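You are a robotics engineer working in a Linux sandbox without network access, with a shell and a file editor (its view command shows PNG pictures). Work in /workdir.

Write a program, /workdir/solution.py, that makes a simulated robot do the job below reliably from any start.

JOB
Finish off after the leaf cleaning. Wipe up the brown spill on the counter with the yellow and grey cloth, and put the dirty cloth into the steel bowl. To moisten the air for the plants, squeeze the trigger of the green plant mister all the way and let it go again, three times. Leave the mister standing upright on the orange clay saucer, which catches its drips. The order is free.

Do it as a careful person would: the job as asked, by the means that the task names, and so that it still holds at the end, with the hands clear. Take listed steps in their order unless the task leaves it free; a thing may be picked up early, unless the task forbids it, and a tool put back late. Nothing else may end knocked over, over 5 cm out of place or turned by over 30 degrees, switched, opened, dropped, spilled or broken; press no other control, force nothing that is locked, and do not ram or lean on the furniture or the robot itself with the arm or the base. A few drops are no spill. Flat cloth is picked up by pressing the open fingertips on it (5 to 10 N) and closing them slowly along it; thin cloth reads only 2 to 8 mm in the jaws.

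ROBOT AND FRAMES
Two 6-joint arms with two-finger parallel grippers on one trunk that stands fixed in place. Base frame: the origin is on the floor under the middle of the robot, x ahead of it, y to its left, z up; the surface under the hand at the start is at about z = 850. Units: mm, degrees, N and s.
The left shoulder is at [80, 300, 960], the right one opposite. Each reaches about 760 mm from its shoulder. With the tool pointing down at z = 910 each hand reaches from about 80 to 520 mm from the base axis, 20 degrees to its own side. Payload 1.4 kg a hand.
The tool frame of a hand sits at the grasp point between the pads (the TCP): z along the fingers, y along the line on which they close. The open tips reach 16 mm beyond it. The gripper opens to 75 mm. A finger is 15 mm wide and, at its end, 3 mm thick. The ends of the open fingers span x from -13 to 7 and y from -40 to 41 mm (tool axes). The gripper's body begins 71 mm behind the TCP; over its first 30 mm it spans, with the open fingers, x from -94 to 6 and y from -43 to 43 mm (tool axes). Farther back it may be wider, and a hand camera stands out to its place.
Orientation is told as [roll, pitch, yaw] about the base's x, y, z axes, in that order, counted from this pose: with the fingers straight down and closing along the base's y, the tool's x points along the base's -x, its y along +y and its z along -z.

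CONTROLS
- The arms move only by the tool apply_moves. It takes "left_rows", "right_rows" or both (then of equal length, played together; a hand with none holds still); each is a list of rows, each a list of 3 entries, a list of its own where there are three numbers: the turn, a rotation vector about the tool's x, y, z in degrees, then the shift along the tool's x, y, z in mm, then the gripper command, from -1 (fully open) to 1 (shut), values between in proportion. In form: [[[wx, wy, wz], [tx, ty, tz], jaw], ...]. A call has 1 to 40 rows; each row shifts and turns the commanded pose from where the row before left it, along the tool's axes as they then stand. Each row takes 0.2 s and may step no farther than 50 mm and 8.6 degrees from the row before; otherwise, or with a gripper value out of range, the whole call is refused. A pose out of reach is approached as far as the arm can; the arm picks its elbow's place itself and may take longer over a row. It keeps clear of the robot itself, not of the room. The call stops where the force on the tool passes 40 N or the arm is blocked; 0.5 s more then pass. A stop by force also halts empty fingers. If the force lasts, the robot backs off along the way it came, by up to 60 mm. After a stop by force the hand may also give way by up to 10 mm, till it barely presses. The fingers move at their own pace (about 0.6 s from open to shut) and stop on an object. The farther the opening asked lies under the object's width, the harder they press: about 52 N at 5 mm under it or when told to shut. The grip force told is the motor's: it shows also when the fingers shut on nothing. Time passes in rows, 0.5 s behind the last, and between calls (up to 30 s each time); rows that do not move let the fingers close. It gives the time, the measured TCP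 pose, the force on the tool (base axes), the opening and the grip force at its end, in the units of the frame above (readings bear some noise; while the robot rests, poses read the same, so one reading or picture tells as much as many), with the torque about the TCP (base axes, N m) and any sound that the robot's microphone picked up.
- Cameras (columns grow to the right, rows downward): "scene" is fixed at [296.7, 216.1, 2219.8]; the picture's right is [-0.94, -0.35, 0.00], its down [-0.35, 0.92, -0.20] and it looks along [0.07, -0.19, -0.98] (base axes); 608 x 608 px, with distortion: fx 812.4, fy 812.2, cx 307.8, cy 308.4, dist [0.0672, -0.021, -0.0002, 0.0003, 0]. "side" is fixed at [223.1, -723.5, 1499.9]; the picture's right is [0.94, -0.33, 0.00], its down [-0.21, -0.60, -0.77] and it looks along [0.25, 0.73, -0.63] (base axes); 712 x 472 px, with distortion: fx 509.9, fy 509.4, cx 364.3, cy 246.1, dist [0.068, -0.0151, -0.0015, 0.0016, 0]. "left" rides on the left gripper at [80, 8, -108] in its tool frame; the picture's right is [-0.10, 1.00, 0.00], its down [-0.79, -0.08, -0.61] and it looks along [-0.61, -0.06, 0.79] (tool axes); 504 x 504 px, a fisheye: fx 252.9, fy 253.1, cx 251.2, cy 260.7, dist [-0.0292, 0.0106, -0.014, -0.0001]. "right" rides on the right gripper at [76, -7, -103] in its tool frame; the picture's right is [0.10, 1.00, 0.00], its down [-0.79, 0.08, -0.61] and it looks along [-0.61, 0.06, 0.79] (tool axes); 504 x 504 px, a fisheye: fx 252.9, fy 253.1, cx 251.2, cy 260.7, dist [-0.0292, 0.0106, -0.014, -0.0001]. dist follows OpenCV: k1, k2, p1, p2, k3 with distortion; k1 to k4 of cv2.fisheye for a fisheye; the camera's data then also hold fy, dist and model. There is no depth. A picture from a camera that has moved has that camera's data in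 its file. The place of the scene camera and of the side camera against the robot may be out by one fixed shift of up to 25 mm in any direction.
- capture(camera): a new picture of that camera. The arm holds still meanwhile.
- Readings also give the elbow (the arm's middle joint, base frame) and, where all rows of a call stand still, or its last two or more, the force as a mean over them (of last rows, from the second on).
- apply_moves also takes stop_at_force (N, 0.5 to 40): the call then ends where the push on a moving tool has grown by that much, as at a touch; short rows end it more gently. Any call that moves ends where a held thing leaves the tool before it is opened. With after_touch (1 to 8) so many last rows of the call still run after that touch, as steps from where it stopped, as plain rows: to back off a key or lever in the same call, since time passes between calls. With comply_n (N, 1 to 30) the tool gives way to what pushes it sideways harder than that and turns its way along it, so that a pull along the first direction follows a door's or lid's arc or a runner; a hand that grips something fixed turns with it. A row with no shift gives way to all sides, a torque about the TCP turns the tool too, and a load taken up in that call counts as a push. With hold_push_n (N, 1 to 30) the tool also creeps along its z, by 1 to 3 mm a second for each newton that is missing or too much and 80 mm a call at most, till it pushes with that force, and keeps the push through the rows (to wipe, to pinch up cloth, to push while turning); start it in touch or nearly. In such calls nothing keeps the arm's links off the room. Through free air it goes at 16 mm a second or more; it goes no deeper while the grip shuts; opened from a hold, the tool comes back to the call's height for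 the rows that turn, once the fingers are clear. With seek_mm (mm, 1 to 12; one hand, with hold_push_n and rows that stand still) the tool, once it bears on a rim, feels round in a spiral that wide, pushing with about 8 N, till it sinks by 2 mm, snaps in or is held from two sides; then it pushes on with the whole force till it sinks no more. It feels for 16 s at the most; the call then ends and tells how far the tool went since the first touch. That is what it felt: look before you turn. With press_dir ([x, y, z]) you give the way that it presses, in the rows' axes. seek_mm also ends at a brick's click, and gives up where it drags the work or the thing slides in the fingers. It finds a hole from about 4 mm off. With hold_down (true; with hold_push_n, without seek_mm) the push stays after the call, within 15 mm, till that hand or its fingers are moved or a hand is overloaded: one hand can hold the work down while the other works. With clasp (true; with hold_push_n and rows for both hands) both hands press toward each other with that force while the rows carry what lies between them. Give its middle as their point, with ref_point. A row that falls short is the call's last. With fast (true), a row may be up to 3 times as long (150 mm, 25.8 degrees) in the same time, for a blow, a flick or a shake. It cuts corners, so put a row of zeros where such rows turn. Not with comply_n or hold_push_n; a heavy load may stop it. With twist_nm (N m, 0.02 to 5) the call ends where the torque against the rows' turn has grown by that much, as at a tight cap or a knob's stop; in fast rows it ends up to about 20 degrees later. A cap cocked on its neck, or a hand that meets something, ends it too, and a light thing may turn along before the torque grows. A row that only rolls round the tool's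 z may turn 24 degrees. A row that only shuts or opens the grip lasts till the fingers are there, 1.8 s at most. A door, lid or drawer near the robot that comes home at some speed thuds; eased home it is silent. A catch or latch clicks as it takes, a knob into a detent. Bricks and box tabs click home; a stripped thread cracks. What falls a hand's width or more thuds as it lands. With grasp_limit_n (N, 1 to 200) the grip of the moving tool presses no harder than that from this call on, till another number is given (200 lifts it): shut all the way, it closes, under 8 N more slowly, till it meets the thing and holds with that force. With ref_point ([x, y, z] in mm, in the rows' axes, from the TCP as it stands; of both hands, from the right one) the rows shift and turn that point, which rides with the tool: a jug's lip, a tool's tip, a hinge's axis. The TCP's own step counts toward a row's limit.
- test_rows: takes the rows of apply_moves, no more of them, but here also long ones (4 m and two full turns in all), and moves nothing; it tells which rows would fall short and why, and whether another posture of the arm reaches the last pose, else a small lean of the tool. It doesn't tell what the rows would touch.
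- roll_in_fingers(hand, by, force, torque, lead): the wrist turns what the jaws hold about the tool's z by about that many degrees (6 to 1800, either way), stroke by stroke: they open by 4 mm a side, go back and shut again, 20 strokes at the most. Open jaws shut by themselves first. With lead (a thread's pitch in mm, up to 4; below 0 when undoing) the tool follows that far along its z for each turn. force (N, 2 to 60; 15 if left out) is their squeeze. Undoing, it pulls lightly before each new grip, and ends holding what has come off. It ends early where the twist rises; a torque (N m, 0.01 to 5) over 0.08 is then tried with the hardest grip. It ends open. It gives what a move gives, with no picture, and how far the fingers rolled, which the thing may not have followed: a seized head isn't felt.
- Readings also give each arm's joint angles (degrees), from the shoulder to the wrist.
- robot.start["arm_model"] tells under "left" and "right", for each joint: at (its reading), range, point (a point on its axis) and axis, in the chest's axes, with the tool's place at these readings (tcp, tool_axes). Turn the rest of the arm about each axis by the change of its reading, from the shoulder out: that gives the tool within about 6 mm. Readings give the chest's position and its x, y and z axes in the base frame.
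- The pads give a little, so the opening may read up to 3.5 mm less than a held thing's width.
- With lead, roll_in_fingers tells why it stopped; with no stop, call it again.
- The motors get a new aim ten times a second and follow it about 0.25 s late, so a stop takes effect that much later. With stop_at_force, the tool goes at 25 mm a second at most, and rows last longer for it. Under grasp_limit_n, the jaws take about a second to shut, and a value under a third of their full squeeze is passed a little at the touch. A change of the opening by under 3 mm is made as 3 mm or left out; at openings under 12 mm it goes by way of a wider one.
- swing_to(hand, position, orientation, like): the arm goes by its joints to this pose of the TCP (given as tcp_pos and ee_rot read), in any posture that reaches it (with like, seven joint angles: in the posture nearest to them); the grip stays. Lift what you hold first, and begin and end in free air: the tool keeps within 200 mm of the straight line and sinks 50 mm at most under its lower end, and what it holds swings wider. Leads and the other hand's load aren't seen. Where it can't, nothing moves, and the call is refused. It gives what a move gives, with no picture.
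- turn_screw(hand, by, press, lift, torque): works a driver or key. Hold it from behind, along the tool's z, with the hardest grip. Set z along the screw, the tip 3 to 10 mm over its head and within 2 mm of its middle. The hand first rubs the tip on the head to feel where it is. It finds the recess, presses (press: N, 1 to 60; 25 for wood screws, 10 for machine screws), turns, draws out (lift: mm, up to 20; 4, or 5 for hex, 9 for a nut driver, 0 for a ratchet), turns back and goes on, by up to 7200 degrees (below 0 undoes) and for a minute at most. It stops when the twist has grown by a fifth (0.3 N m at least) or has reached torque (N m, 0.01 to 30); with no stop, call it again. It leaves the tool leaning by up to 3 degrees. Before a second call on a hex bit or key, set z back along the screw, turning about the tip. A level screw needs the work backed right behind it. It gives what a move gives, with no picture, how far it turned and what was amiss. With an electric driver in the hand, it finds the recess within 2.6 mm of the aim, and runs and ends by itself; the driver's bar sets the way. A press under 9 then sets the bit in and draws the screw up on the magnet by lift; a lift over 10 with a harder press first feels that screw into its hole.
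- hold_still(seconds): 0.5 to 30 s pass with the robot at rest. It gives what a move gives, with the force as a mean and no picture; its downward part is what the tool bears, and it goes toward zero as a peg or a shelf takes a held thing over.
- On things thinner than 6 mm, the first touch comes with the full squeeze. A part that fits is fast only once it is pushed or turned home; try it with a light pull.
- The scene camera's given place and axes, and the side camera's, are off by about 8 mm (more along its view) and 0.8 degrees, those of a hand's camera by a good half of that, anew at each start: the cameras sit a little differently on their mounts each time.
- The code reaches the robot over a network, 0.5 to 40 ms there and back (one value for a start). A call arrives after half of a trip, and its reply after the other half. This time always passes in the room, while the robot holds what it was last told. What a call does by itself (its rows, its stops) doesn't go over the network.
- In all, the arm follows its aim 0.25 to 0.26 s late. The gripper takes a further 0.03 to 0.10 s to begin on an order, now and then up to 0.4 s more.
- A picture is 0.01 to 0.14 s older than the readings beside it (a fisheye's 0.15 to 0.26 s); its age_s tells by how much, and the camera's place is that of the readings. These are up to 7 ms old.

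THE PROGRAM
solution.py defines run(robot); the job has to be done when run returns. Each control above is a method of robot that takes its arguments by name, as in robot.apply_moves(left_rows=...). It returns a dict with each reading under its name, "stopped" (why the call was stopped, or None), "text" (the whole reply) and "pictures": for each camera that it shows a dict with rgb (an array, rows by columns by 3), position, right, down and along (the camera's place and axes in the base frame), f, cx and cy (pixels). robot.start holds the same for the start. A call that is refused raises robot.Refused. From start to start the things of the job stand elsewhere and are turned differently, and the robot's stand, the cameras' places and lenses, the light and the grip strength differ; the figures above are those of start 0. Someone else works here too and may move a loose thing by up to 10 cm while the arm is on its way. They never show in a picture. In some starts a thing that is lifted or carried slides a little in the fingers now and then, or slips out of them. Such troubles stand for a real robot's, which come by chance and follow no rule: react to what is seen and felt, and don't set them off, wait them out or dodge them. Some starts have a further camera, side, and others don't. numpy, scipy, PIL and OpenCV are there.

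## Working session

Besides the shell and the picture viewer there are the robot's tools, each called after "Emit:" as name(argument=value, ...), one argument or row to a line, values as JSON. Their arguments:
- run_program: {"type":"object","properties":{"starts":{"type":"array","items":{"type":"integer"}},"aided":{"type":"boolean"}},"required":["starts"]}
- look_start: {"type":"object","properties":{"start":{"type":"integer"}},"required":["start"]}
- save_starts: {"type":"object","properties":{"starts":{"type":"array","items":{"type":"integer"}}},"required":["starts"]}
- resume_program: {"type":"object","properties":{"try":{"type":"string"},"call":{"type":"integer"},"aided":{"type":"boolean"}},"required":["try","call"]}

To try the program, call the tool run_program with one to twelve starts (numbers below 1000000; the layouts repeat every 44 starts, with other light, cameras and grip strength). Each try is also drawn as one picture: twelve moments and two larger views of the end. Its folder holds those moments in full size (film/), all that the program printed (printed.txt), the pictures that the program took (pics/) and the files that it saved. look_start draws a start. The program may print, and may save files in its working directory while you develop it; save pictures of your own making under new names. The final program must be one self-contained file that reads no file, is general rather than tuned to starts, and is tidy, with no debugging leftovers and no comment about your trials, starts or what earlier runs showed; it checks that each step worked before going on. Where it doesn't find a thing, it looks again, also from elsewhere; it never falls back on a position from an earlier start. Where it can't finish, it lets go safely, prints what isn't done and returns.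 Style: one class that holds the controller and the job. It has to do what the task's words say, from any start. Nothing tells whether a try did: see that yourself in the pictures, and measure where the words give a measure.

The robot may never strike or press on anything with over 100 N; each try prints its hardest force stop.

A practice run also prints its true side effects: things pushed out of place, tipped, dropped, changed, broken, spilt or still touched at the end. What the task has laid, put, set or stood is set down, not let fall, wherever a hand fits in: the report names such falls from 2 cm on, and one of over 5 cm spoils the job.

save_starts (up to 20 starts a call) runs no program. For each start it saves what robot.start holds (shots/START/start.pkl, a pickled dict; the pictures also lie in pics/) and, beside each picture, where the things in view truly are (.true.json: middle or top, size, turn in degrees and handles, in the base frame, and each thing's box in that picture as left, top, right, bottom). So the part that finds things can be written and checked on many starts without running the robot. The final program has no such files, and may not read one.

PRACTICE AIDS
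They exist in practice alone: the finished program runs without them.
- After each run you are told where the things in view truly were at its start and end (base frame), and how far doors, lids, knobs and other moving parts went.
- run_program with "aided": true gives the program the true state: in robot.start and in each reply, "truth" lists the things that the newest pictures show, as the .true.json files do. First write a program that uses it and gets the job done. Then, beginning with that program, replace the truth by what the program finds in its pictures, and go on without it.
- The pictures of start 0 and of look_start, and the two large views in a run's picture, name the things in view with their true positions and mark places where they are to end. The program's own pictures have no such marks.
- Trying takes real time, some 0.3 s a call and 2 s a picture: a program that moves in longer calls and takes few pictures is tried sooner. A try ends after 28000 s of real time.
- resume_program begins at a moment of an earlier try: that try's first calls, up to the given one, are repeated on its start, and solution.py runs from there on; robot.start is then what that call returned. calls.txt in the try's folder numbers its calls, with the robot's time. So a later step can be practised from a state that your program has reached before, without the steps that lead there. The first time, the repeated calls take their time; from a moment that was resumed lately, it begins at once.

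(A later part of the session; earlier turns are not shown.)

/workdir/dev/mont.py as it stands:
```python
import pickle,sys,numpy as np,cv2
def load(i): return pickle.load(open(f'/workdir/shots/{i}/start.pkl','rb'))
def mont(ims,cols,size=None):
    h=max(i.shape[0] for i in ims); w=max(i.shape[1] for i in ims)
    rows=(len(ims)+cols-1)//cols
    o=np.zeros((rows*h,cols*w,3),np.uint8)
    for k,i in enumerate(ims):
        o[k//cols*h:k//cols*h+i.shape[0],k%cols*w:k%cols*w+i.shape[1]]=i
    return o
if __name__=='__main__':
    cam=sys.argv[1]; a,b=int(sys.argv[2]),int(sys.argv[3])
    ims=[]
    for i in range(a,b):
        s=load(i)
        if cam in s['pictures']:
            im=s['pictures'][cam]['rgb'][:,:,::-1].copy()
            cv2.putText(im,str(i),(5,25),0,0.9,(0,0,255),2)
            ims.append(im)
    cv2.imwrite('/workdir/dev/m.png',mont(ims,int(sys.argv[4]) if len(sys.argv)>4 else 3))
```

```bash
cd /workdir; cat > dev/tab.py <<'E'
import json,glob,pickle,numpy as np
def truth(i):
    T={}
    for f in sorted(glob.glob(f'/workdir/shots/{i}/pics/*.true.json')):
        for t in json.load(open(f))['things']: T.setdefault(t['name'],t)
    return T
if __name__=='__main__':
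  for i in range(44):
    try: s=pickle.load(open(f'/workdir/shots/{i}/start.pkl','rb'))
    except: continue
    T=truth(i)
    f=lambda v:' '.join('%4d'%x for x in v)
    m=T['plant mister']
    print('%2d'%i,'cl',f(T['microfibre cloth']['centre'][:2]),'bowl',f(T['steel mixing bowl']['centre'][:2]),'mis',f(m['centre']),m['yaw'],'sau',f(T['plant saucer']['centre'][:2]),'L',f(s['left_tcp_pos']),'R',f(s['right_tcp_pos']),'side' in s['pictures'], f(s['pictures']['scene']['position']),int(s['pictures']['scene']['f']),s['pictures']['left']['rgb'].shape[0],int(s['pictures']['left']['f']))
E
python3 dev/tab.py
```

```text
 0 cl  457  240 bowl  418 -163 mis  660   90  931 -90.0 sau  722  -90 L  396  302  884 R  378 -408  885 True  296  216 2219 812 504 252
 1 cl  457  190 bowl  422 -210 mis  660   40  931 -90.0 sau  782 -128 L  398  297  886 R  388 -221  885 True  376  -50 1936 569 504 252
 2 cl  457  140 bowl  431 -269 mis  660  -10  931 -90.0 sau  810 -165 L  305  300 1033 R  236 -462 1033 True  197  -34 1920 564 504 252
 3 cl  457  190 bowl  450 -220 mis  660   40  931 -90.0 sau  756 -255 L  305  300 1032 R  237 -461 1033 True  366 -198 1951 506 504 252
 4 cl  457  190 bowl  418 -194 mis  660   40  931 -90.0 sau  743 -140 L  399  297  886 R  379 -408  885 True  238  164 1858 612 504 252
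 5 cl  457  140 bowl  419 -259 mis  660  -10  931 -90.0 sau  725 -223 L  305  300 1032 R  235 -461 1033 True  405  125 1937 567 504 252
 6 cl  457  140 bowl  443 -239 mis  660  -10  931 -90.0 sau  785 -216 L  305  300 1033 R  234 -460 1034 True  285 -341 2289 778 504 252
 7 cl  457  190 bowl  417 -207 mis  660   40  931 -90.0 sau  741 -194 L  396  297  888 R  387 -221  887 True  352  261 1897 589 504 252
 8 cl  457  190 bowl  412 -197 mis  660   40  931 -90.0 sau  732 -234 L  399  300  885 R  378 -407  885 True  404  -67 1970 537 504 252
 9 cl  457  190 bowl  452 -197 mis  660   40  931 -90.0 sau  804 -106 L  398  299  885 R  378 -406  883 True  296 -151 1888 605 504 252
10 cl  457  140 bowl  465 -271 mis  660  -10  931 -90.0 sau  793 -214 L  306  303 1033 R  237 -460 1034 True  403 -216 1964 491 504 252
11 cl  457   90 bowl  464 -286 mis  660  -60  931 -90.0 sau  811 -171 L  306  299 1033 R  236 -462 1034 True  380  151 1942 534 504 252
12 cl  457   90 bowl  450 -320 mis  660  -60  931 -90.0 sau  812 -182 L  305  299 1033 R  238 -463 1034 True  415  -65 1973 476 504 252
13 cl  457  140 bowl  453 -245 mis  660  -10  931 -90.0 sau  723 -169 L  305  300 1033 R  236 -463 1034 True  292 -157 1936 588 504 252
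14 cl  457  190 bowl  402 -201 mis  660   40  931 -90.0 sau  655 -154 L  397  299  883 R  378 -409  884 True  417 -112 1904 612 504 252
15 cl  457   90 bowl  462 -311 mis  660  -60  931 -90.0 sau  819 -245 L  305  302 1033 R  237 -463 1034 True  516  191 2315 812 504 252
16 cl  457  190 bowl  425 -195 mis  660   40  931 -90.0 sau  797  -94 L  397  302  884 R  378 -407  883 True  403 -275 1889 571 504 252
17 cl  457  190 bowl  423 -198 mis  660   40  931 -90.0 sau  788 -163 L  398  297  885 R  377 -410  885 True  415 -122 1945 510 504 252
18 cl  457   90 bowl  477 -295 mis  660  -60  931 -90.0 sau  830 -190 L  305  302 1033 R  238 -460 1033 True  304  -24 1963 554 504 252
19 cl  457  190 bowl  450 -220 mis  660   40  931 -90.0 sau  773 -150 L  306  299 1033 R  236 -462 1034 True  377 -211 1957 531 504 252
20 cl  457  140 bowl  521 -265 mis  660  -10  931 -90.0 sau  772 -268 L  397  303  886 R  293 -378  884 True  103  -29 2275 812 504 252
21 cl  457  190 bowl  450 -220 mis  660   40  931 -90.0 sau  761 -150 L  309  301 1032 R  237 -460 1033 True  419   49 1961 619 504 252
22 cl  457  190 bowl  420 -221 mis  660   40  931 -90.0 sau  724 -244 L  397  299  885 R  387 -222  885 True  232  136 1938 596 504 252
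23 cl  457  140 bowl  487 -277 mis  660  -10  931 -90.0 sau  739 -268 L  306  302 1032 R  237 -463 1034 True  267 -273 1918 566 504 252
24 cl  457  190 bowl  475 -212 mis  660   40  931 -90.0 sau  792 -167 L  398  302  887 R  377 -411  885 True  265  -49 1899 613 504 252
25 cl  457  190 bowl  450 -220 mis  660   40  931 -90.0 sau  708 -228 L  306  300 1032 R  243 -465 1033 True  151 -149 1874 631 504 252
26 cl  457  190 bowl  400 -216 mis  660   40  931 -90.0 sau  800 -143 L  398  297  886 R  386 -219  885 True  238  360 2228 812 504 252
27 cl  457  140 bowl  471 -267 mis  660  -10  931 -90.0 sau  827 -197 L  303  302 1032 R  235 -459 1034 True  293  270 2272 812 504 252
28 cl  457  190 bowl  450 -220 mis  660   40  931 -90.0 sau  695 -241 L  305  300 1033 R  238 -461 1033 True  211   24 1905 564 504 252
29 cl  457  190 bowl  414 -218 mis  660   40  931 -90.0 sau  670 -141 L  397  302  885 R  388 -221  884 True  255  -32 1897 686 504 252
30 cl  457  190 bowl  408 -206 mis  660   40  931 -90.0 sau  718 -217 L  398  302  890 R  393 -222  888 True  243  254 2285 812 504 252
31 cl  457   90 bowl  450 -320 mis  660  -60  931 -90.0 sau  832 -219 L  309  299 1033 R  238 -462 1034 True  393 -113 1980 559 504 252
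32 cl  457  190 bowl  418 -215 mis  660   40  931 -90.0 sau  748 -248 L  399  302  887 R  387 -220  886 True  368 -104 1980 523 504 252
33 cl  457  190 bowl  538 -197 mis  660   40  931 -90.0 sau  817 -205 L  398  299  886 R  307 -298  884 True  467  229 1961 681 504 252
34 cl  457  240 bowl  501 -170 mis  660   90  931 -90.0 sau  788  -55 L  396  300  886 R  379 -410  885 True  322  -87 1900 619 504 252
35 cl  507  240 bowl  511 -161 mis  710   90  931 -90.0 sau  783 -198 L  398  299  884 R  302 -297  884 True  423 -197 1943 584 504 252
36 cl  457  240 bowl  509 -156 mis  660   90  931 -90.0 sau  793 -109 L  399  300  885 R  305 -302  884 True  170  -47 2233 812 504 252
37 cl  457  140 bowl  513 -261 mis  660  -10  931 -90.0 sau  778 -254 L  396  299  885 R  292 -378  884 True  393  -43 1966 568 504 252
38 cl  457   90 bowl  546 -319 mis  660  -60  931 -90.0 sau  826 -244 L  397  302  885 R  306 -300  884 True  107  -86 2260 812 504 252
39 cl  457  190 bowl  450 -220 mis  660   40  931 -90.0 sau  821 -206 L  305  299 1032 R  237 -461 1033 True  405 -168 1979 444 504 252
40 cl  457  190 bowl  468 -205 mis  660   40  931 -90.0 sau  794 -148 L  397  299  887 R  380 -410  886 True  409 -182 1930 476 504 252
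41 cl  507  190 bowl  526 -189 mis  710   40  931 -90.0 sau  827 -181 L  396  302  885 R  303 -301  885 True  290   16 1923 620 504 252
42 cl  507  240 bowl  509 -160 mis  710   90  931 -90.0 sau  794 -164 L  396  302  885 R  306 -298  884 True  441    3 1954 671 504 252
43 cl  457  190 bowl  433 -204 mis  660   40  931 -90.0 sau  820 -137 L  394  299  891 R  378 -407  885 True  327   24 1919 479 504 252
```

```bash
cd /workdir; python3 dev/mont.py side 0 6 2; cp dev/m.png dev/m0.png; cat > dev/geo.py <<'E'
import numpy as np,cv2
def project(p,P):
    P=np.atleast_2d(np.asarray(P,float))
    R=np.array([p['right'],p['down'],p['along']],float)
    c=(P-np.asarray(p['position']))@R.T
    d=np.asarray(p.get('dist',[0]*5),float)
    if p.get('model')=='fisheye':
        r=np.hypot(c[:,0],c[:,1]); th=np.arctan2(r,c[:,2])
        td=th*(1+d[0]*th**2+d[1]*th**4+d[2]*th**6+d[3]*th**8)
        x=c[:,0]/np.maximum(r,1e-9)*td; y=c[:,1]/np.maximum(r,1e-9)*td
    else:
        a=c[:,0]/c[:,2]; b=c[:,1]/c[:,2]; r2=a*a+b*b
        k=1+d[0]*r2+d[1]*r2**2+d[4]*r2**3
        x=a*k+2*d[2]*a*b+d[3]*(r2+2*a*a); y=b*k+d[2]*(r2+2*b*b)+2*d[3]*a*b
    return np.stack([p['cx']+p['f']*x,p['cy']+p.get('fy',p['f'])*y],1)
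E
cat > dev/crop.py <<'E'
import sys; sys.path.insert(0,'/workdir/dev')
from mont import *; from geo import *; from tab import truth
ims=[]
for i in range(0,44):
    s=load(i); p=s['pictures']['side']; T=truth(i)
    c=np.array(T['plant mister']['centre'])+[0,0,30]
    u=project(p,c)[0]; d=np.linalg.norm(c-p['position']); h=150*p['f']/d
    M=np.array([[150/h,0,100-u[0]*150/h],[0,150/h,150-u[1]*150/h]])
    im=cv2.warpAffine(p['rgb'][:,:,::-1],M,(200,300),flags=cv2.INTER_CUBIC)
    cv2.putText(im,str(i),(5,25),0,0.7,(0,0,255),2)
    ims.append(im)
    print(i,p['position'],p['f'],p['rgb'].shape)
cv2.imwrite('/workdir/dev/m1.png',mont(ims,9))
E
python3 dev/crop.py
```

```text
0 [ 223.1 -723.5 1499.9] 509.9 (472, 712, 3)
1 [ 849.2  879.1 1824. ] 647.0 (472, 712, 3)
2 [ 777.1 -847.5 1517.9] 636.4 (472, 712, 3)
3 [ 392.7 -795.2 1599.1] 647.0 (472, 712, 3)
4 [ 162.  -446.7 1753.6] 647.0 (472, 712, 3)
5 [  870.9 -1087.6  1700.1] 647.0 (472, 712, 3)
6 [ 120.7 -574.5 1725.9] 506.7 (472, 712, 3)
7 [ 194.2 -524.  1737.4] 647.0 (472, 712, 3)
8 [ 160.  -590.9 1711.9] 566.6 (472, 712, 3)
9 [ 395.  -741.9 1554.5] 647.0 (472, 712, 3)
10 [ 712.2  607.3 1645. ] 596.0 (472, 712, 3)
11 [ 138.7 -464.2 1797.4] 647.0 (472, 712, 3)
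12 [ 125.1  541.2 2083.8] 647.0 (472, 712, 3)
13 [ 466.7  988.2 1700.3] 647.0 (472, 712, 3)
14 [-7.0000e-01 -6.7660e+02  1.9713e+03] 647.0 (472, 712, 3)
15 [ 834.2  676.4 1517.2] 647.0 (472, 712, 3)
16 [  139.9 -1358.5  1915. ] 647.0 (472, 712, 3)
17 [ -34.9 -604.5 2019.2] 647.0 (472, 712, 3)
18 [ 464.5  711.7 1538.1] 623.1 (472, 712, 3)
19 [  48.6 -709.8 2048.9] 647.0 (472, 712, 3)
20 [ 583.  -850.2 1523.1] 635.0 (472, 712, 3)
21 [  22.9 -848.8 1926.9] 647.0 (472, 712, 3)
22 [ 222.6 -575.8 1759.4] 647.0 (472, 712, 3)
23 [ 687.6  547.5 1697.5] 589.0 (472, 712, 3)
24 [ -125.3 -1050.   2163.4] 647.0 (472, 712, 3)
25 [ -25.4 -804.2 1908.5] 647.0 (472, 712, 3)
26 [ -92.3  818.8 1751.2] 647.0 (472, 712, 3)
27 [  75.6 -628.4 1644.8] 511.4 (472, 712, 3)
28 [  366.9 -1154.4  1665.6] 647.0 (472, 712, 3)
29 [ 120.5 -671.9 2021.3] 647.0 (472, 712, 3)
30 [-342.9 1074.8 2011.8] 647.0 (472, 712, 3)
31 [ 619.8  610.8 1678.9] 613.0 (472, 712, 3)
32 [ 206.8 -941.6 1898.2] 647.0 (472, 712, 3)
33 [ 206.2 -659.1 1642.7] 610.4 (472, 712, 3)
34 [-1.3000e+00 -9.0030e+02  1.7366e+03] 647.0 (472, 712, 3)
35 [  58.6 -517.6 1612.8] 546.7 (472, 712, 3)
36 [  472.3 -1312.2  2011.5] 647.0 (472, 712, 3)
37 [  261.7 -1099.   1710.8] 647.0 (472, 712, 3)
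38 [ 544.5 -864.6 1541.2] 647.0 (472, 712, 3)
39 [ 142.7 -695.7 1620.2] 521.7 (472, 712, 3)
40 [ 146.5  364.4 1728.9] 523.2 (472, 712, 3)
41 [ -244.7 -1043.4  2054. ] 647.0 (472, 712, 3)
42 [ 142.2 -637.6 1527.3] 546.6 (472, 712, 3)
43 [ 298.3 -642.1 1671.3] 647.0 (472, 712, 3)
```

View /workdir/dev/m0.png

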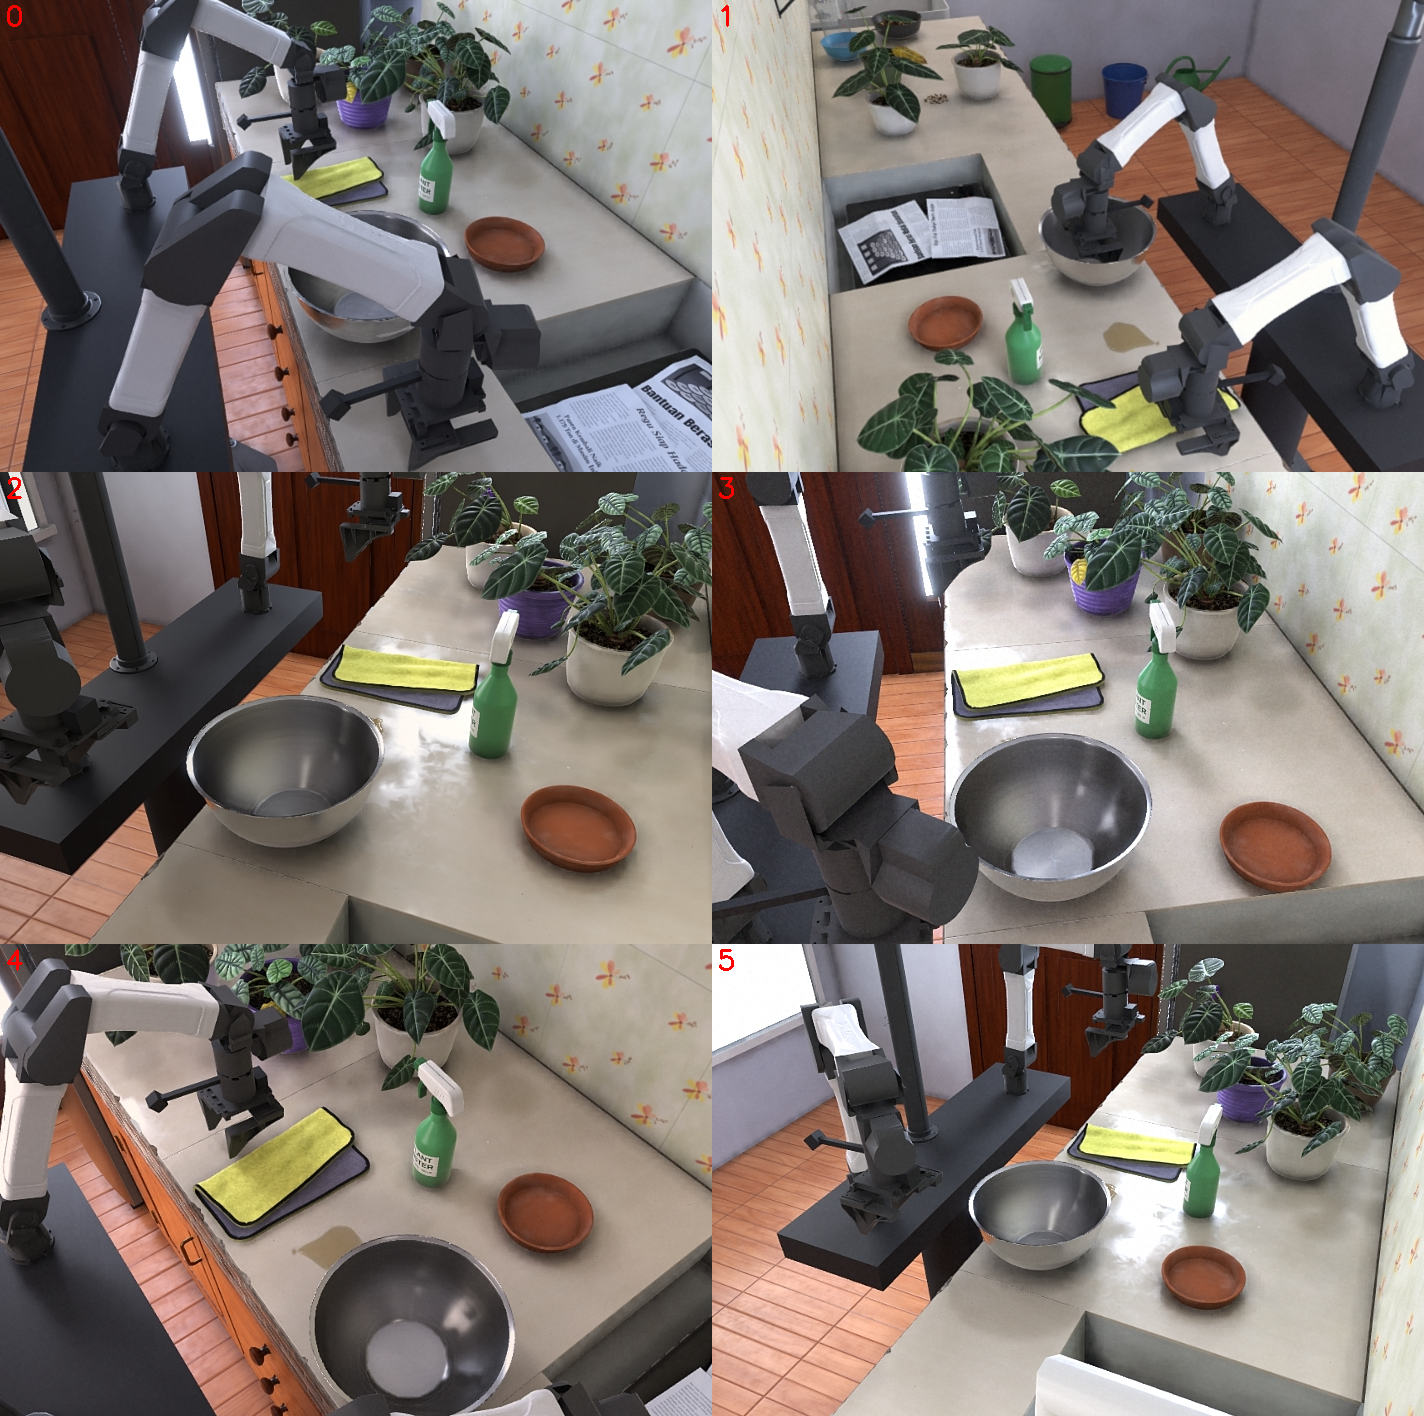

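View /workdir/dev/m1.png

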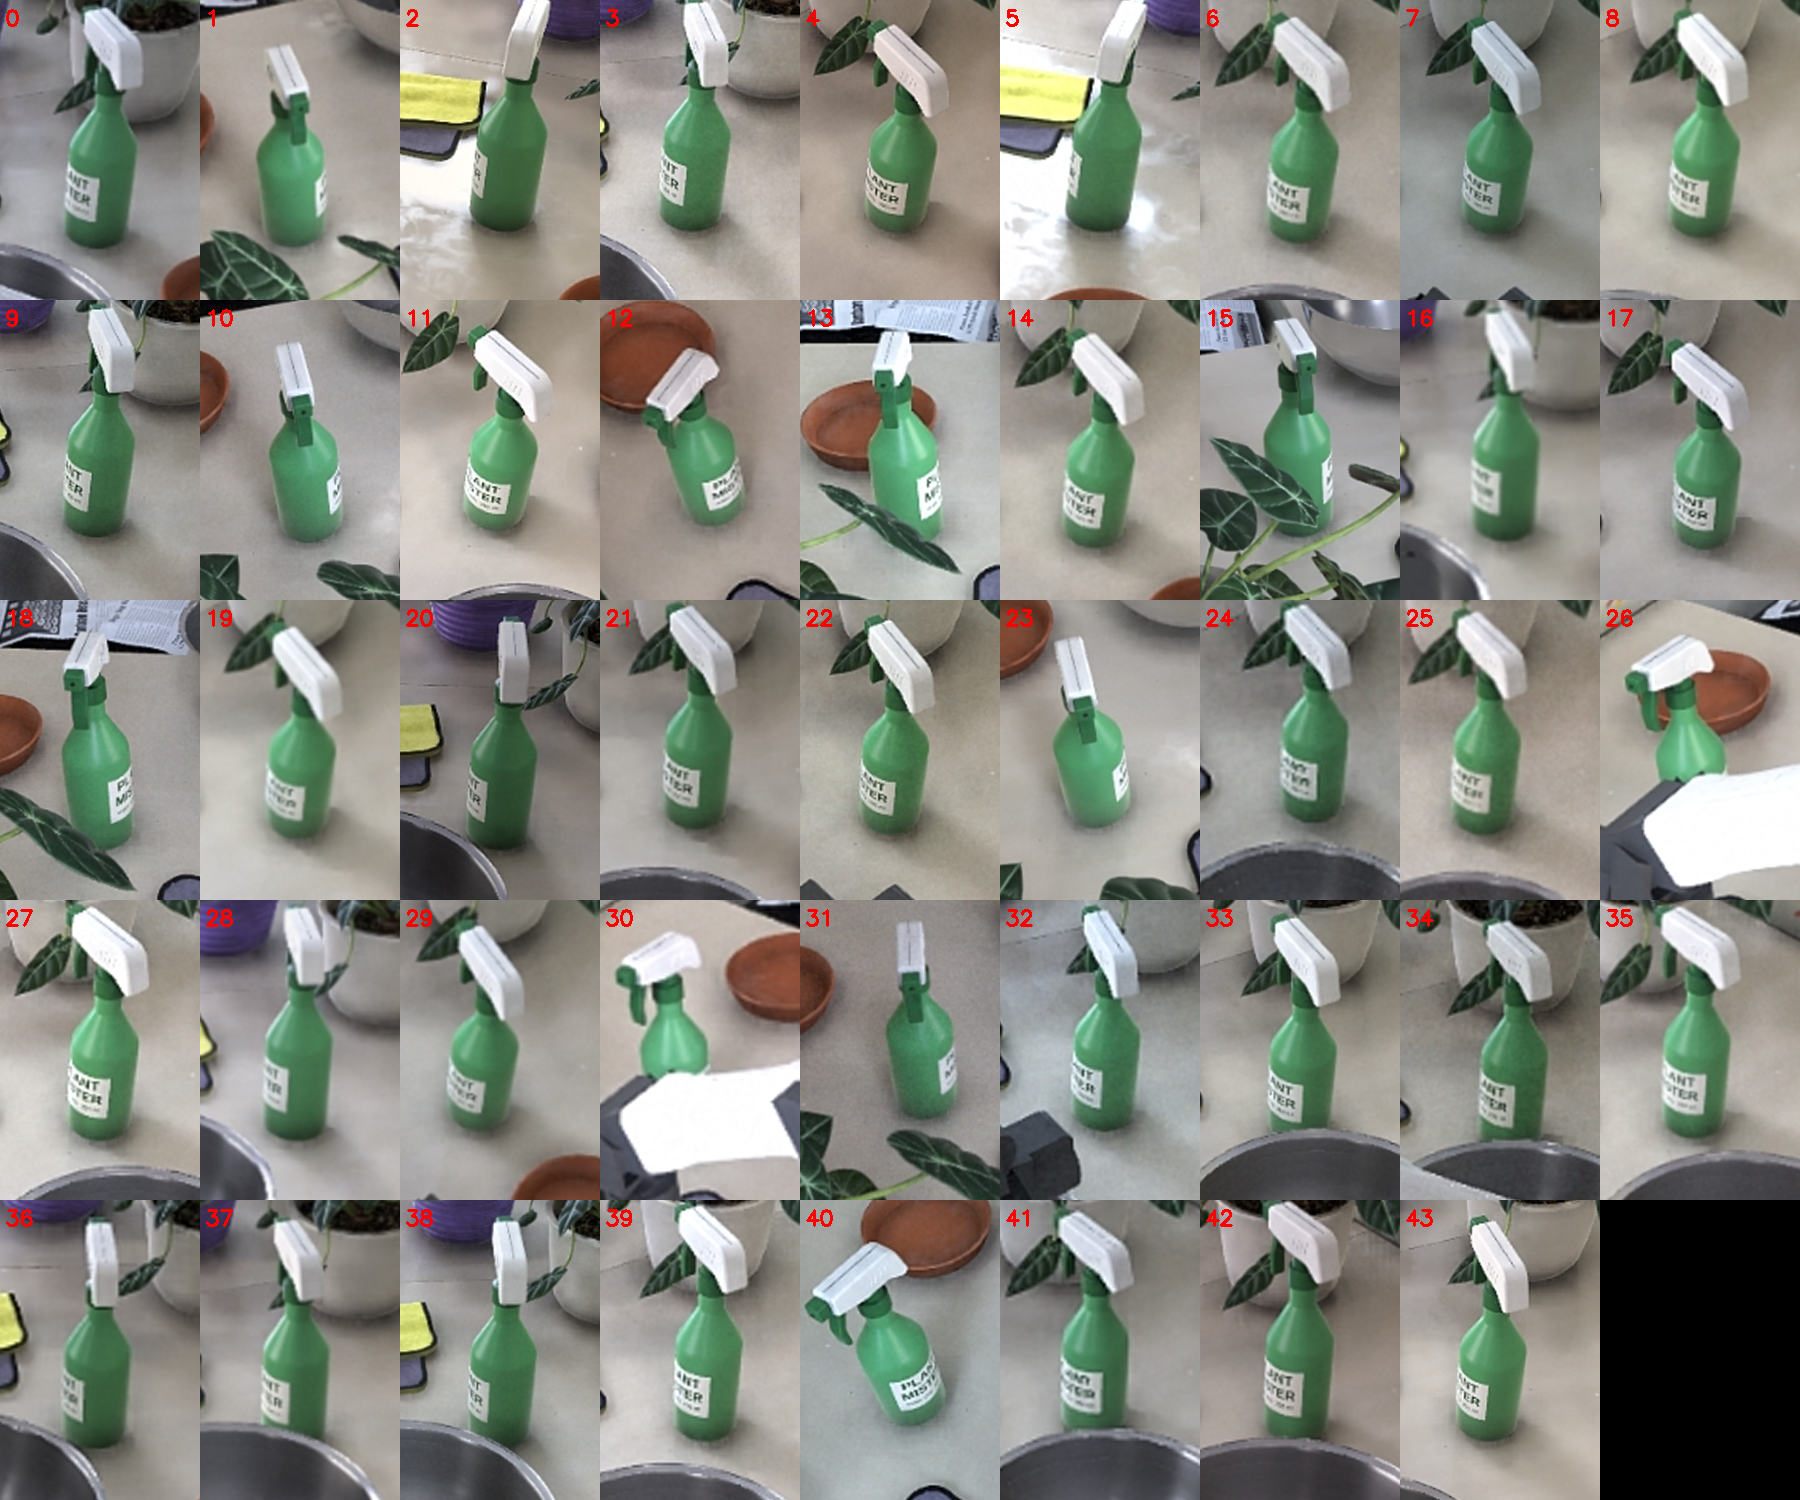

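```bash
cd /workdir; cat > dev/kin.py <<'E'
import numpy as np
from scipy.spatial.transform import Rotation as Rot
from scipy.optimize import least_squares
R0=np.diag([-1.,1,-1])
def rpy(r,p,y): return Rot.from_euler('xyz',[r,p,y],degrees=True).as_matrix()@R0
J=[0,1,3,4,5,6]
class Arm:
    def __init__(s,start,side):
        m=start['arm_model'][side]
        s.c=np.array(start['chest position'],float)
        s.at=np.array(m['at'])[J]; s.ax=np.array(m['axis'])[J]; s.pt=np.array(m['point'])[J]+s.c
        s.ax/=np.linalg.norm(s.ax,axis=1)[:,None]
        s.rng=np.array(m['range'])[J]; s.tcp=np.array(m['tcp'])+s.c; s.R=np.array(m['tool_axes']).T
    def fk(s,q,pts=False):
        R=np.eye(3); t=np.zeros(3); P=[]
        for a,p,d in zip(s.ax,s.pt,np.radians(q-s.at)):
            P.append(R@p+t)
            r=Rot.from_rotvec(a*d).as_matrix()
            t=t+R@(p-r@p); R=R@r
        if pts: return np.array(P+[R@s.tcp+t])
        return R@s.tcp+t,R@s.R
    def ik(s,p,R,q0=None):
        def f(q):
            a,B=s.fk(q); return np.r_[a-p,Rot.from_matrix(B@R.T).as_rotvec()*300]
        q0=s.at if q0 is None else q0
        r=least_squares(f,np.clip(q0,s.rng[:,0]+.1,s.rng[:,1]-.1),bounds=(s.rng[:,0],s.rng[:,1]))
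        return r.x,np.linalg.norm(r.fun)
if __name__=='__main__':
    import pickle
    s=pickle.load(open('/workdir/shots/0/start.pkl','rb'))
    L=Arm(s,'left'); R=Arm(s,'right')
    np.set_printoptions(precision=1,suppress=True,linewidth=200)
    print(L.fk(L.at))
    for name,A in (('L',L),('R',R)):
      for p in [(660,105,1020),(710,105,1020),(660,-45,1020),(660,55,1020)]:
        for pitch in (-90,-75,-60):
            q,e=A.ik(np.array(p),rpy(0,pitch,0)); print(name,p,pitch,q,round(e,1))
    for p in [(832,-219,1010),(788,-55,1010),(655,-154,1010),(710,90,1000)]:
        az=np.degrees(np.arctan2(p[1]+300,p[0]-60))
        for pitch in (-105,-90,-75,-60):
            q,e=R.ik(np.array(p),rpy(0,pitch,az)); print('R',p,pitch,q,round(e,1))
E
python3 dev/kin.py
```

```text
(array([397.2, 302.5, 885. ]), array([[-1.,  0.,  0.],
       [ 0.,  1.,  0.],
       [-0.,  0., -1.]]))
L (660, 105, 1020) -90 [ 24.2  35.8  93.8 -39.6 114.2  -0. ] 0.0
L (660, 105, 1020) -75 [ 23.4  35.3  79.7  -8.7 112.6   6.4] 0.0
L (660, 105, 1020) -60 [ 22.2  43.9  53.1  25.  109.1  11.5] 0.0
L (710, 105, 1020) -90 [ 22.   45.6  76.9 -32.5 112.   -0. ] 0.0
L (710, 105, 1020) -75 [ 21.3  47.4  59.3  -0.6 110.5   5.8] 0.0
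L (710, 105, 1020) -60 [ 20.3  65.6  13.8  41.2 107.3  10.2] 9.2
L (660, -45, 1020) -90 [ 38.5  53.9  61.7 -25.6 128.5  -0. ] 0.0
L (660, -45, 1020) -75 [ 37.4  59.6  36.   13.  126.   11.2] 0.0
L (660, -45, 1020) -60 [ 35.7  66.9  13.8  40.6 119.7  18.1] 31.5
L (660, 55, 1020) -90 [ 29.5  40.4  86.  -36.4 119.5  -0. ] 0.0
L (660, 55, 1020) -75 [ 28.5  40.7  70.6  -4.3 117.5   8. ] 0.0
L (660, 55, 1020) -60 [ 27.2  52.9  36.6  33.5 113.3  14.4] 0.0
R (660, 105, 1020) -90 [ 43.   69.5  31.7 -11.2 133.1  -0. ] 0.0
R (660, 105, 1020) -75 [ 41.8  72.4  13.8  20.8 129.1  11.6] 22.8
R (660, 105, 1020) -60 [ 40.   68.8  13.8  36.5 122.4  19.2] 59.8
R (710, 105, 1020) -90 [ 39.6  79.6  13.8  -4.9 128.   -0.6] 27.8
R (710, 105, 1020) -75 [ 38.6  74.4  13.8  15.1 124.8   9.1] 53.5
R (710, 105, 1020) -60 [ 37.1  70.8  13.8  30.4 119.4  16.3] 88.9
R (660, -45, 1020) -90 [ 30.5  41.5  84.2 -35.6 120.5  -0. ] 0.0
R (660, -45, 1020) -75 [ 29.5  41.9  68.5  -3.3 118.4   8.3] 0.0
R (660, -45, 1020) -60 [ 28.1  55.8  31.1  36.3 114.1  14.9] 0.0
R (660, 55, 1020) -90 [ 39.3  55.7  58.3 -24.  129.3  -0. ] 0.0
R (660, 55, 1020) -75 [ 38.2  63.8  27.8  17.2 126.7  11.5] 0.0
R (660, 55, 1020) -60 [ 36.4  67.2  13.8  40.  120.2  18.3] 36.0
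R (832, -219, 1010) -105 [  6.   80.8  25.6 -31.5  90.    0. ] 0.0
R (832, -219, 1010) -90 [ 6.  79.9 13.8 -4.  90.   0. ] 7.7
R (832, -219, 1010) -75 [ 6.  74.9 13.8 13.2 90.  -0. ] 36.4
R (832, -219, 1010) -60 [ 6.  71.7 13.8 26.8 90.  -0. ] 75.2
R (788, -55, 1010) -105 [ 18.6  75.1  37.3 -37.4  90.    0. ] 0.0
R (788, -55, 1010) -90 [18.6 79.5 13.8 -3.3 90.   0. ] 0.0
R (788, -55, 1010) -75 [18.6 74.5 13.8 14.2 90.   0. ] 29.4
R (788, -55, 1010) -60 [18.6 71.3 13.8 27.8 90.  -0. ] 68.7
R (655, -154, 1010) -105 [ 13.8  39.2 108.3 -72.5  90.    0. ] 0.0
R (655, -154, 1010) -90 [ 13.8  31.3 104.  -45.2  90.    0. ] 0.0
R (655, -154, 1010) -75 [ 13.8  29.7  91.3 -16.   90.   -0. ] 0.0
R (655, -154, 1010) -60 [13.8 35.7 69.4 14.9 90.  -0. ] 0.0
R (710, 90, 1000) -105 [ 31.   71.5  46.9 -43.4  90.   -0. ] 0.0
R (710, 90, 1000) -90 [ 31.   68.5  38.1 -16.7  90.    0. ] 0.0
R (710, 90, 1000) -75 [31.  74.9 13.8 14.7 90.   0. ] 18.4
R (710, 90, 1000) -60 [31.  71.7 13.8 28.6 90.   0. ] 58.0
```

```bash
cd /workdir; cat > dev/lib0.py <<'E'
import numpy as np, pickle, time
from scipy.spatial.transform import Rotation as Rot
np.set_printoptions(precision=1,suppress=True,linewidth=200)
R0=np.diag([-1.,1,-1])
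def rpy(r,p,y): return Rot.from_euler('xyz',[r,p,y],degrees=True).as_matrix()@R0
def rv(R): return np.degrees(Rot.from_matrix(R).as_rotvec())
class C:
    def __init__(s,robot):
        s.r=robot; s.last=dict(robot.start); s.cmd={}; s.jaw={}
        s.log=[]
        for h in ('left','right'):
            s.cmd[h]=s.pose(h); s.jaw[h]=-1 if s.last[h+'_opening']>70 else 1
    def pose(s,h): return np.array(s.last[h+'_tcp_pos'],float),rpy(*s.last[h+'_ee_rot'])
    def rows(s,h,p,R,jaw=None,step=30,turn=6,tail=0):
        p0,Ra=s.cmd[h]; p=np.array(p,float); R=Ra if R is None else R
        if jaw is not None: s.jaw[h]=jaw
        w=rv(Ra.T@R); n=int(max(1,np.ceil(np.linalg.norm(p-p0)/step),np.ceil(np.linalg.norm(w)/turn)))
        out=[]
        for k in range(n):
            Rk=Ra@Rot.from_rotvec(np.radians(w)*k/n).as_matrix()
            out.append([(w/n).tolist(),(Rk.T@(p-p0)/n).tolist(),s.jaw[h]])
        s.cmd[h]=(p,R)
        return out+[[[0,0,0],[0,0,0],s.jaw[h]]]*tail
    def note(s,r,h=None,tag=''):
        s.last.update(r); s.log.append((tag,{k:v for k,v in r.items()},dict(s.cmd)))
        if h:
            p,R=s.pose(h); pc,Rc=s.cmd[h]
            print(tag,h,'t',r['time_s'],'p',p,'err',p-pc,'rot',rv(R@Rc.T),'F',r[h+'_wrist_force'],'op',r[h+'_opening'],r[h+'_gripper_force'],'stop',r['stopped'],list(r.get('pictures',{})))
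        return r
    def go(s,h,p,R=None,jaw=None,step=30,turn=6,tail=0,tag='',**kw):
        rows=s.rows(h,p,R,jaw,step,turn,tail)
        for i in range(0,len(rows),40):
            r=s.note(s.r.apply_moves(**{h+'_rows':rows[i:i+40]},**kw),h,tag)
            if r['stopped']: break
        return r
    def cap(s,c,tag=''):
        r=s.r.capture(camera=c); s.log.append((tag or 'cap',r,dict(s.cmd))); s.last.update(r); return r['pictures'][c]
    def save(s): pickle.dump(s.log,open('log.pkl','wb'))
E
cat > dev/e1.py <<'E'
def run(robot):
    c=C(robot)
    try:
        print([k for k in dir(robot) if not k.startswith('_')])
        L,R='left','right'
        r=c.go(L,c.cmd[L][0]+[0,0,150]); print(r['text'])
        c.go(L,c.cmd[L][0],tail=2)
        c.go(L,c.cmd[L][0],tail=2)
        c.go(R,c.cmd[R][0]+[0,0,200])
        c.go(L,[450,200,1080],rpy(0,-45,0))
        c.cap(L)
        c.go(L,[540,105,1040],rpy(0,-90,0))
        r=c.r.capture(camera='scene'); print(r['text'])
        c.cap(L); c.cap('side')
        c.go(L,[600,105,1025],rpy(0,-90,0))
        c.cap(L); c.cap('side')
        c.go(L,[600,105,1120],rpy(0,-90,0))
        c.cap(L); c.cap('side')
        c.go(L,[540,105,1100],rpy(0,-60,0))
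        c.cap(L); c.cap('side')
    finally: c.save()
E
cat dev/lib0.py dev/e1.py > solution.py
```

```text
(no output)
```

Emit:
run_program(
  starts=[0],
  aided=true,
)

```text
start 0: the program ran to its end; ended at 14 s after 19 calls; force stops 0; side effects: none; picture: runs/004_start0/film.png
truly, at the start (base frame, mm): microfibre cloth middle [457.0, 240.0, 856.0], its own corners [[582.0, 162.0, 853.0], [598.0, 229.0, 858.0], [346.0, 179.0, 859.0], [323.0, 167.0, 854.0]], 57% lying open; steel mixing bowl middle [418.0, -163.0, 912.0], turned -82.0 degrees; trigger of the mister middle [660.0, 129.0, 1030.0], turned to -0.0 degrees (shut 0.0, open 20.0); plant mister middle [660.0, 90.0, 931.0], turned -90.0 degrees; plant saucer middle [722.0, -90.0, 864.0], turned 154.0 degrees; wilted leaf middle [608.0, 470.0, 975.0], turned -90.0 degrees; mid-height leaf at the front of the middle plant middle [543.0, 501.0, 1011.0], turned to 0.0 degrees (shut 0.0, open 55.0); long leaf of the back plant middle [630.0, 330.0, 1054.0], turned to 0.4 degrees (shut 0.0, open 55.0); mid-height leaf at the front right of the middle p middle [624.0, 460.0, 1004.0], turned to 0.3 degrees (shut 0.0, open 55.0); largest low leaf at the front of the middle plant middle [560.0, 536.0, 988.0], turned to 0.0 degrees (shut 0.0, open 55.0); front sheet of newspaper middle [665.0, -523.0, 791.0], its own corners [[590.0, -375.0, 775.0], [562.0, -653.0, 771.0], [743.0, -671.0, 798.0], [771.0, -393.0, 801.0]], 100% lying open; stalk of the mid-height leaf at the front of the m middle [595.0, 529.0, 1003.0], turned to 0.1 degrees (shut 0.0, open -45.0); stalk of the largest low leaf at the front of the  middle [602.0, 538.0, 979.0], turned to 0.0 degrees (shut 0.0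, open -45.0); stalk of the mid-height leaf at the front right of middle [635.0, 501.0, 989.0], turned to 0.0 degrees (shut 0.0, open -45.0); smallest low leaf at the front of the middle plant middle [621.0, 520.0, 984.0], turned to 0.0 degrees (shut 0.0, open 55.0); low leaf at the front right of the back plant middle [720.0, 258.0, 923.0], turned to 0.0 degrees (shut 0.0, open 55.0)
truly, at the end (base frame, mm): microfibre cloth middle [457.0, 240.0, 856.0], its own corners [[582.0, 162.0, 853.0], [598.0, 229.0, 858.0], [346.0, 179.0, 859.0], [323.0, 167.0, 854.0]], 57% lying open; steel mixing bowl middle [418.0, -163.0, 912.0], turned -82.0 degrees; trigger of the mister middle [660.0, 129.0, 1030.0], turned to -0.0 degrees (shut 0.0, open 20.0); plant mister middle [660.0, 90.0, 931.0], turned -90.0 degrees; plant saucer middle [722.0, -90.0, 864.0], turned 154.0 degrees; spray head of the mister middle [660.0, 99.0, 966.0], turned -90.0 degrees; long leaf of the back plant middle [630.0, 330.0, 1054.0], turned to 0.4 degrees (shut 0.0, open 55.0); mid-height leaf at the front right of the back pla middle [762.0, 271.0, 1027.0], turned to 0.1 degrees (shut 0.0, open 55.0); low leaf at the front right of the back plant middle [720.0, 258.0, 923.0], turned to 0.0 degrees (shut 0.0, open 55.0); stalk of the low leaf at the front right of the ba middle [758.0, 280.0, 977.0], turned to -0.0 degrees (shut 0.0, open -45.0); stalk of the long leaf of the back plant middle [722.0, 337.0, 1033.0], turned to 0.1 degrees (shut 0.0, open -45.0); smaller high leaf at the right of the back plant middle [800.0, 253.0, 1112.0], turned to 0.1 degrees (shut 0.0, open 55.0); larger high leaf at the right of the back plant middle [826.0, 255.0, 1074.0], turned to 0.0 degrees (shut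 0.0, open 55.0); smaller high leaf at the front of the back plant middle [744.0, 362.0, 1122.0], turned to 0.3 degrees (shut 0.0, open 55.0); stalk of the smaller high leaf at the right of the middle [806.0, 307.0, 1052.0], turned to 0.3 degrees (shut 0.0, open 45.0); mid-height leaf at the front of the back plant middle [757.0, 358.0, 1016.0], turned to 0.0 degrees (shut 0.0, open 55.0)
truly, parts that move: trigger of the mister turns from 0 (shut) to 20 (open) degrees: -0 at the start, -0 to -0 on the way, -0 at the end; mid-height leaf at the front of the middle plant turns from 0 (shut) to 55 (open) degrees: 0 at the start, 0 to 0 on the way, 0 at the end; long leaf of the back plant turns from 0 (shut) to 55 (open) degrees: 0.4 at the start, 0.4 to 0.4 on the way, 0.4 at the end; mid-height leaf at the front right of the middle p turns from 0 (shut) to 55 (open) degrees: 0.3 at the start, 0.3 to 0.3 on the way, 0.3 at the end; largest low leaf at the front of the middle plant turns from 0 (shut) to 55 (open) degrees: 0 at the start, 0 to 0 on the way, 0 at the end; stalk of the mid-height leaf at the front of the m turns from 0 (shut) to -45 (open) degrees: 0.1 at the start, 0.1 to 0.1 on the way, 0.1 at the end; stalk of the largest low leaf at the front of the  turns from 0 (shut) to -45 (open) degrees: 0 at the start, 0 to 0 on the way, 0 at the end; stalk of the mid-height leaf at the front right of turns from 0 (shut) to -45 (open) degrees: 0 at the start, 0 to 0 on the way, 0 at the end
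['Refused', 'start']
 left t 1.8 p [ 393.1  302.5 1009.6] err [ -3.8   0.  -25.3] rot [0. 0. 0.] F [-2.1, -0.5, -3.1] op 75.0 0.0 stop None []
time_s: 1.8
left_tcp_pos: [393.1, 302.5, 1009.6]
left_ee_rot: [0.3, 0.0, 0.0]
left_wrist_force: [-2.1, -0.5, -3.1]
left_moment: [0.0, 0.0, 0.0]
left_opening: 75.0
left_gripper_force: 0.0
left_joint angles: [-0.3, 24.6, 0.0, 67.7, 87.7, 90.3, -0.3]
left_elbow: [189.9, 300.9, 1199.9]
left hand out of reach, approached as far as the arm can: row 6 (row 6: joint 4 at its end (1 is at the shoulder); short by 26.0 mm and 0.0 degrees)
right_tcp_pos: [378.4, -408.2, 885.0]
right_ee_rot: [-0.3, -0.1, -0.1]
right_wrist_force: [0.3, 0.0, 0.4]
right_moment: [-0.03, -0.02, -0.04]
right_opening: 75.0
right_gripper_force: 0.0
right_joint angles: [-16.5, 26.0, 0.0, 94.3, 59.5, 90.3, -16.4]
right_elbow: [190.1, -339.0, 1196.9]
left joints allow a turn about the tool's z of: [120.0, -120.0]
chest position: [0.1, 0.0, 960.1]
chest axes: [[1.0, 0.0, 0.0], [0.0, 1.0, 0.0], [0.0, 0.0, 1.0]]
 left t 2.9 p [ 393.2  302.5 1009.6] err [ -3.7   0.  -25.3] rot [0. 0. 0.] F [-3.0, -0.4, -1.8] op 75.0 0.0 stop None []
 left t 4.0 p [ 393.2  302.5 1009.7] err [ -3.7   0.  -25.2] rot [0. 0. 0.] F [-2.8, 0.5, -2.3] op 75.0 0.1 stop None []
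 right t 5.5 p [ 377.6 -407.5 1013.5] err [ -0.7   0.8 -71.5] rot [-0.2 -0.4 -0.1] F [-4.8, 1.9, -3.2] op 75.0 0.2 stop None []
 left t 7.6 p [ 448.6  200.5 1051.3] err [ -1.4   0.5 -28.7] rot [ 0.1  0.7 -0.1] F [-1.4, 1.4, -2.1] op 75.0 0.1 stop None []
 left t 9.9 p [ 541.2  104.9 1019.3] err [  1.2  -0.1 -20.7] rot [-0.7 -0.5  0. ] F [1.7, -1.6, 2.0] op 75.0 0.0 stop None []
taken
 left t 11.1 p [ 595.4  103.2 1003.9] err [ -4.6  -1.8 -21.1] rot [-0.6 -0.7 -0. ] F [-6.8, 2.9, 0.7] op 75.0 0.0 stop None []
 left t 12.5 p [ 596.6  103.4 1086. ] err [ -3.4  -1.6 -34. ] rot [0.  0.5 0. ] F [-0.7, 0.0, -2.5] op 75.0 0.1 stop None []
 left t 14.1 p [ 538.7  105.4 1078.9] err [ -1.3   0.4 -21.1] rot [-0.1 -0.7  0. ] F [-2.0, 1.5, -1.8] op 75.0 0.0 stop None []
```

```bash
cd /workdir; ls -R runs/004_start0 | head -60; cat runs/004_start0/calls.txt | cut -c1-200; cat > dev/show.py <<'E'
import sys,glob,cv2,numpy as np
sys.path.insert(0,'/workdir/dev')
from mont import mont
# show.py rundir cam [cols] [first] [last] [scale]
d=glob.glob('/workdir/runs/'+sys.argv[1]+'*')[0]
fs=sorted(glob.glob(d+'/pics/*'+sys.argv[2]+'.png'))
a=sys.argv[3:]
cols=int(a[0]) if a else 3
if len(a)>2: fs=fs[int(a[1]):int(a[2])]
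sc=float(a[3]) if len(a)>3 else 1
ims=[]
for f in fs:
    im=cv2.resize(cv2.imread(f),None,fx=sc,fy=sc,interpolation=cv2.INTER_CUBIC if sc>1 else cv2.INTER_AREA); cv2.putText(im,f.split('/')[-1][:-4],(5,20),0,0.6,(0,0,255),2); ims.append(im)
cv2.imwrite('/workdir/dev/m.png',mont(ims,cols))
E
python3 dev/show.py 004 left 2 1 5 1.5
```

```text
runs/004_start0:
calls.txt
film
film.png
log.pkl
pics
printed.txt
solution.py

runs/004_start0/film:
00_0s.png
01_0s.png
02_6s.png
03_6s.png
04_6s.png
05_6s.png
06_10s.png
07_10s.png
08_10s.png
09_10s.png
10_14s.png
11_14s.png

runs/004_start0/pics:
000_left.json
000_left.png
000_right.json
000_right.png
000_scene.json
000_scene.png
000_side.json
000_side.png
007_left.json
007_left.png
009_scene.json
009_scene.png
010_left.json
010_left.png
011_side.json
011_side.png
013_left.json
013_left.png
014_side.json
014_side.png
016_left.json
016_left.png
017_side.json
017_side.png
019_left.json
019_left.png
020_side.json
020_side.png
1 1.8 s apply_moves
2 2.9 s apply_moves
3 4.0 s apply_moves
4 5.5 s apply_moves
5 7.6 s apply_moves
6 7.7 s capture
7 9.9 s apply_moves
8 9.9 s capture
9 9.9 s capture
10 10.0 s capture
11 11.1 s apply_moves
12 11.1 s capture
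13 11.2 s capture
14 12.5 s apply_moves
15 12.5 s capture
16 12.6 s capture
17 14.1 s apply_moves
18 14.1 s capture
19 14.1 s capture
```

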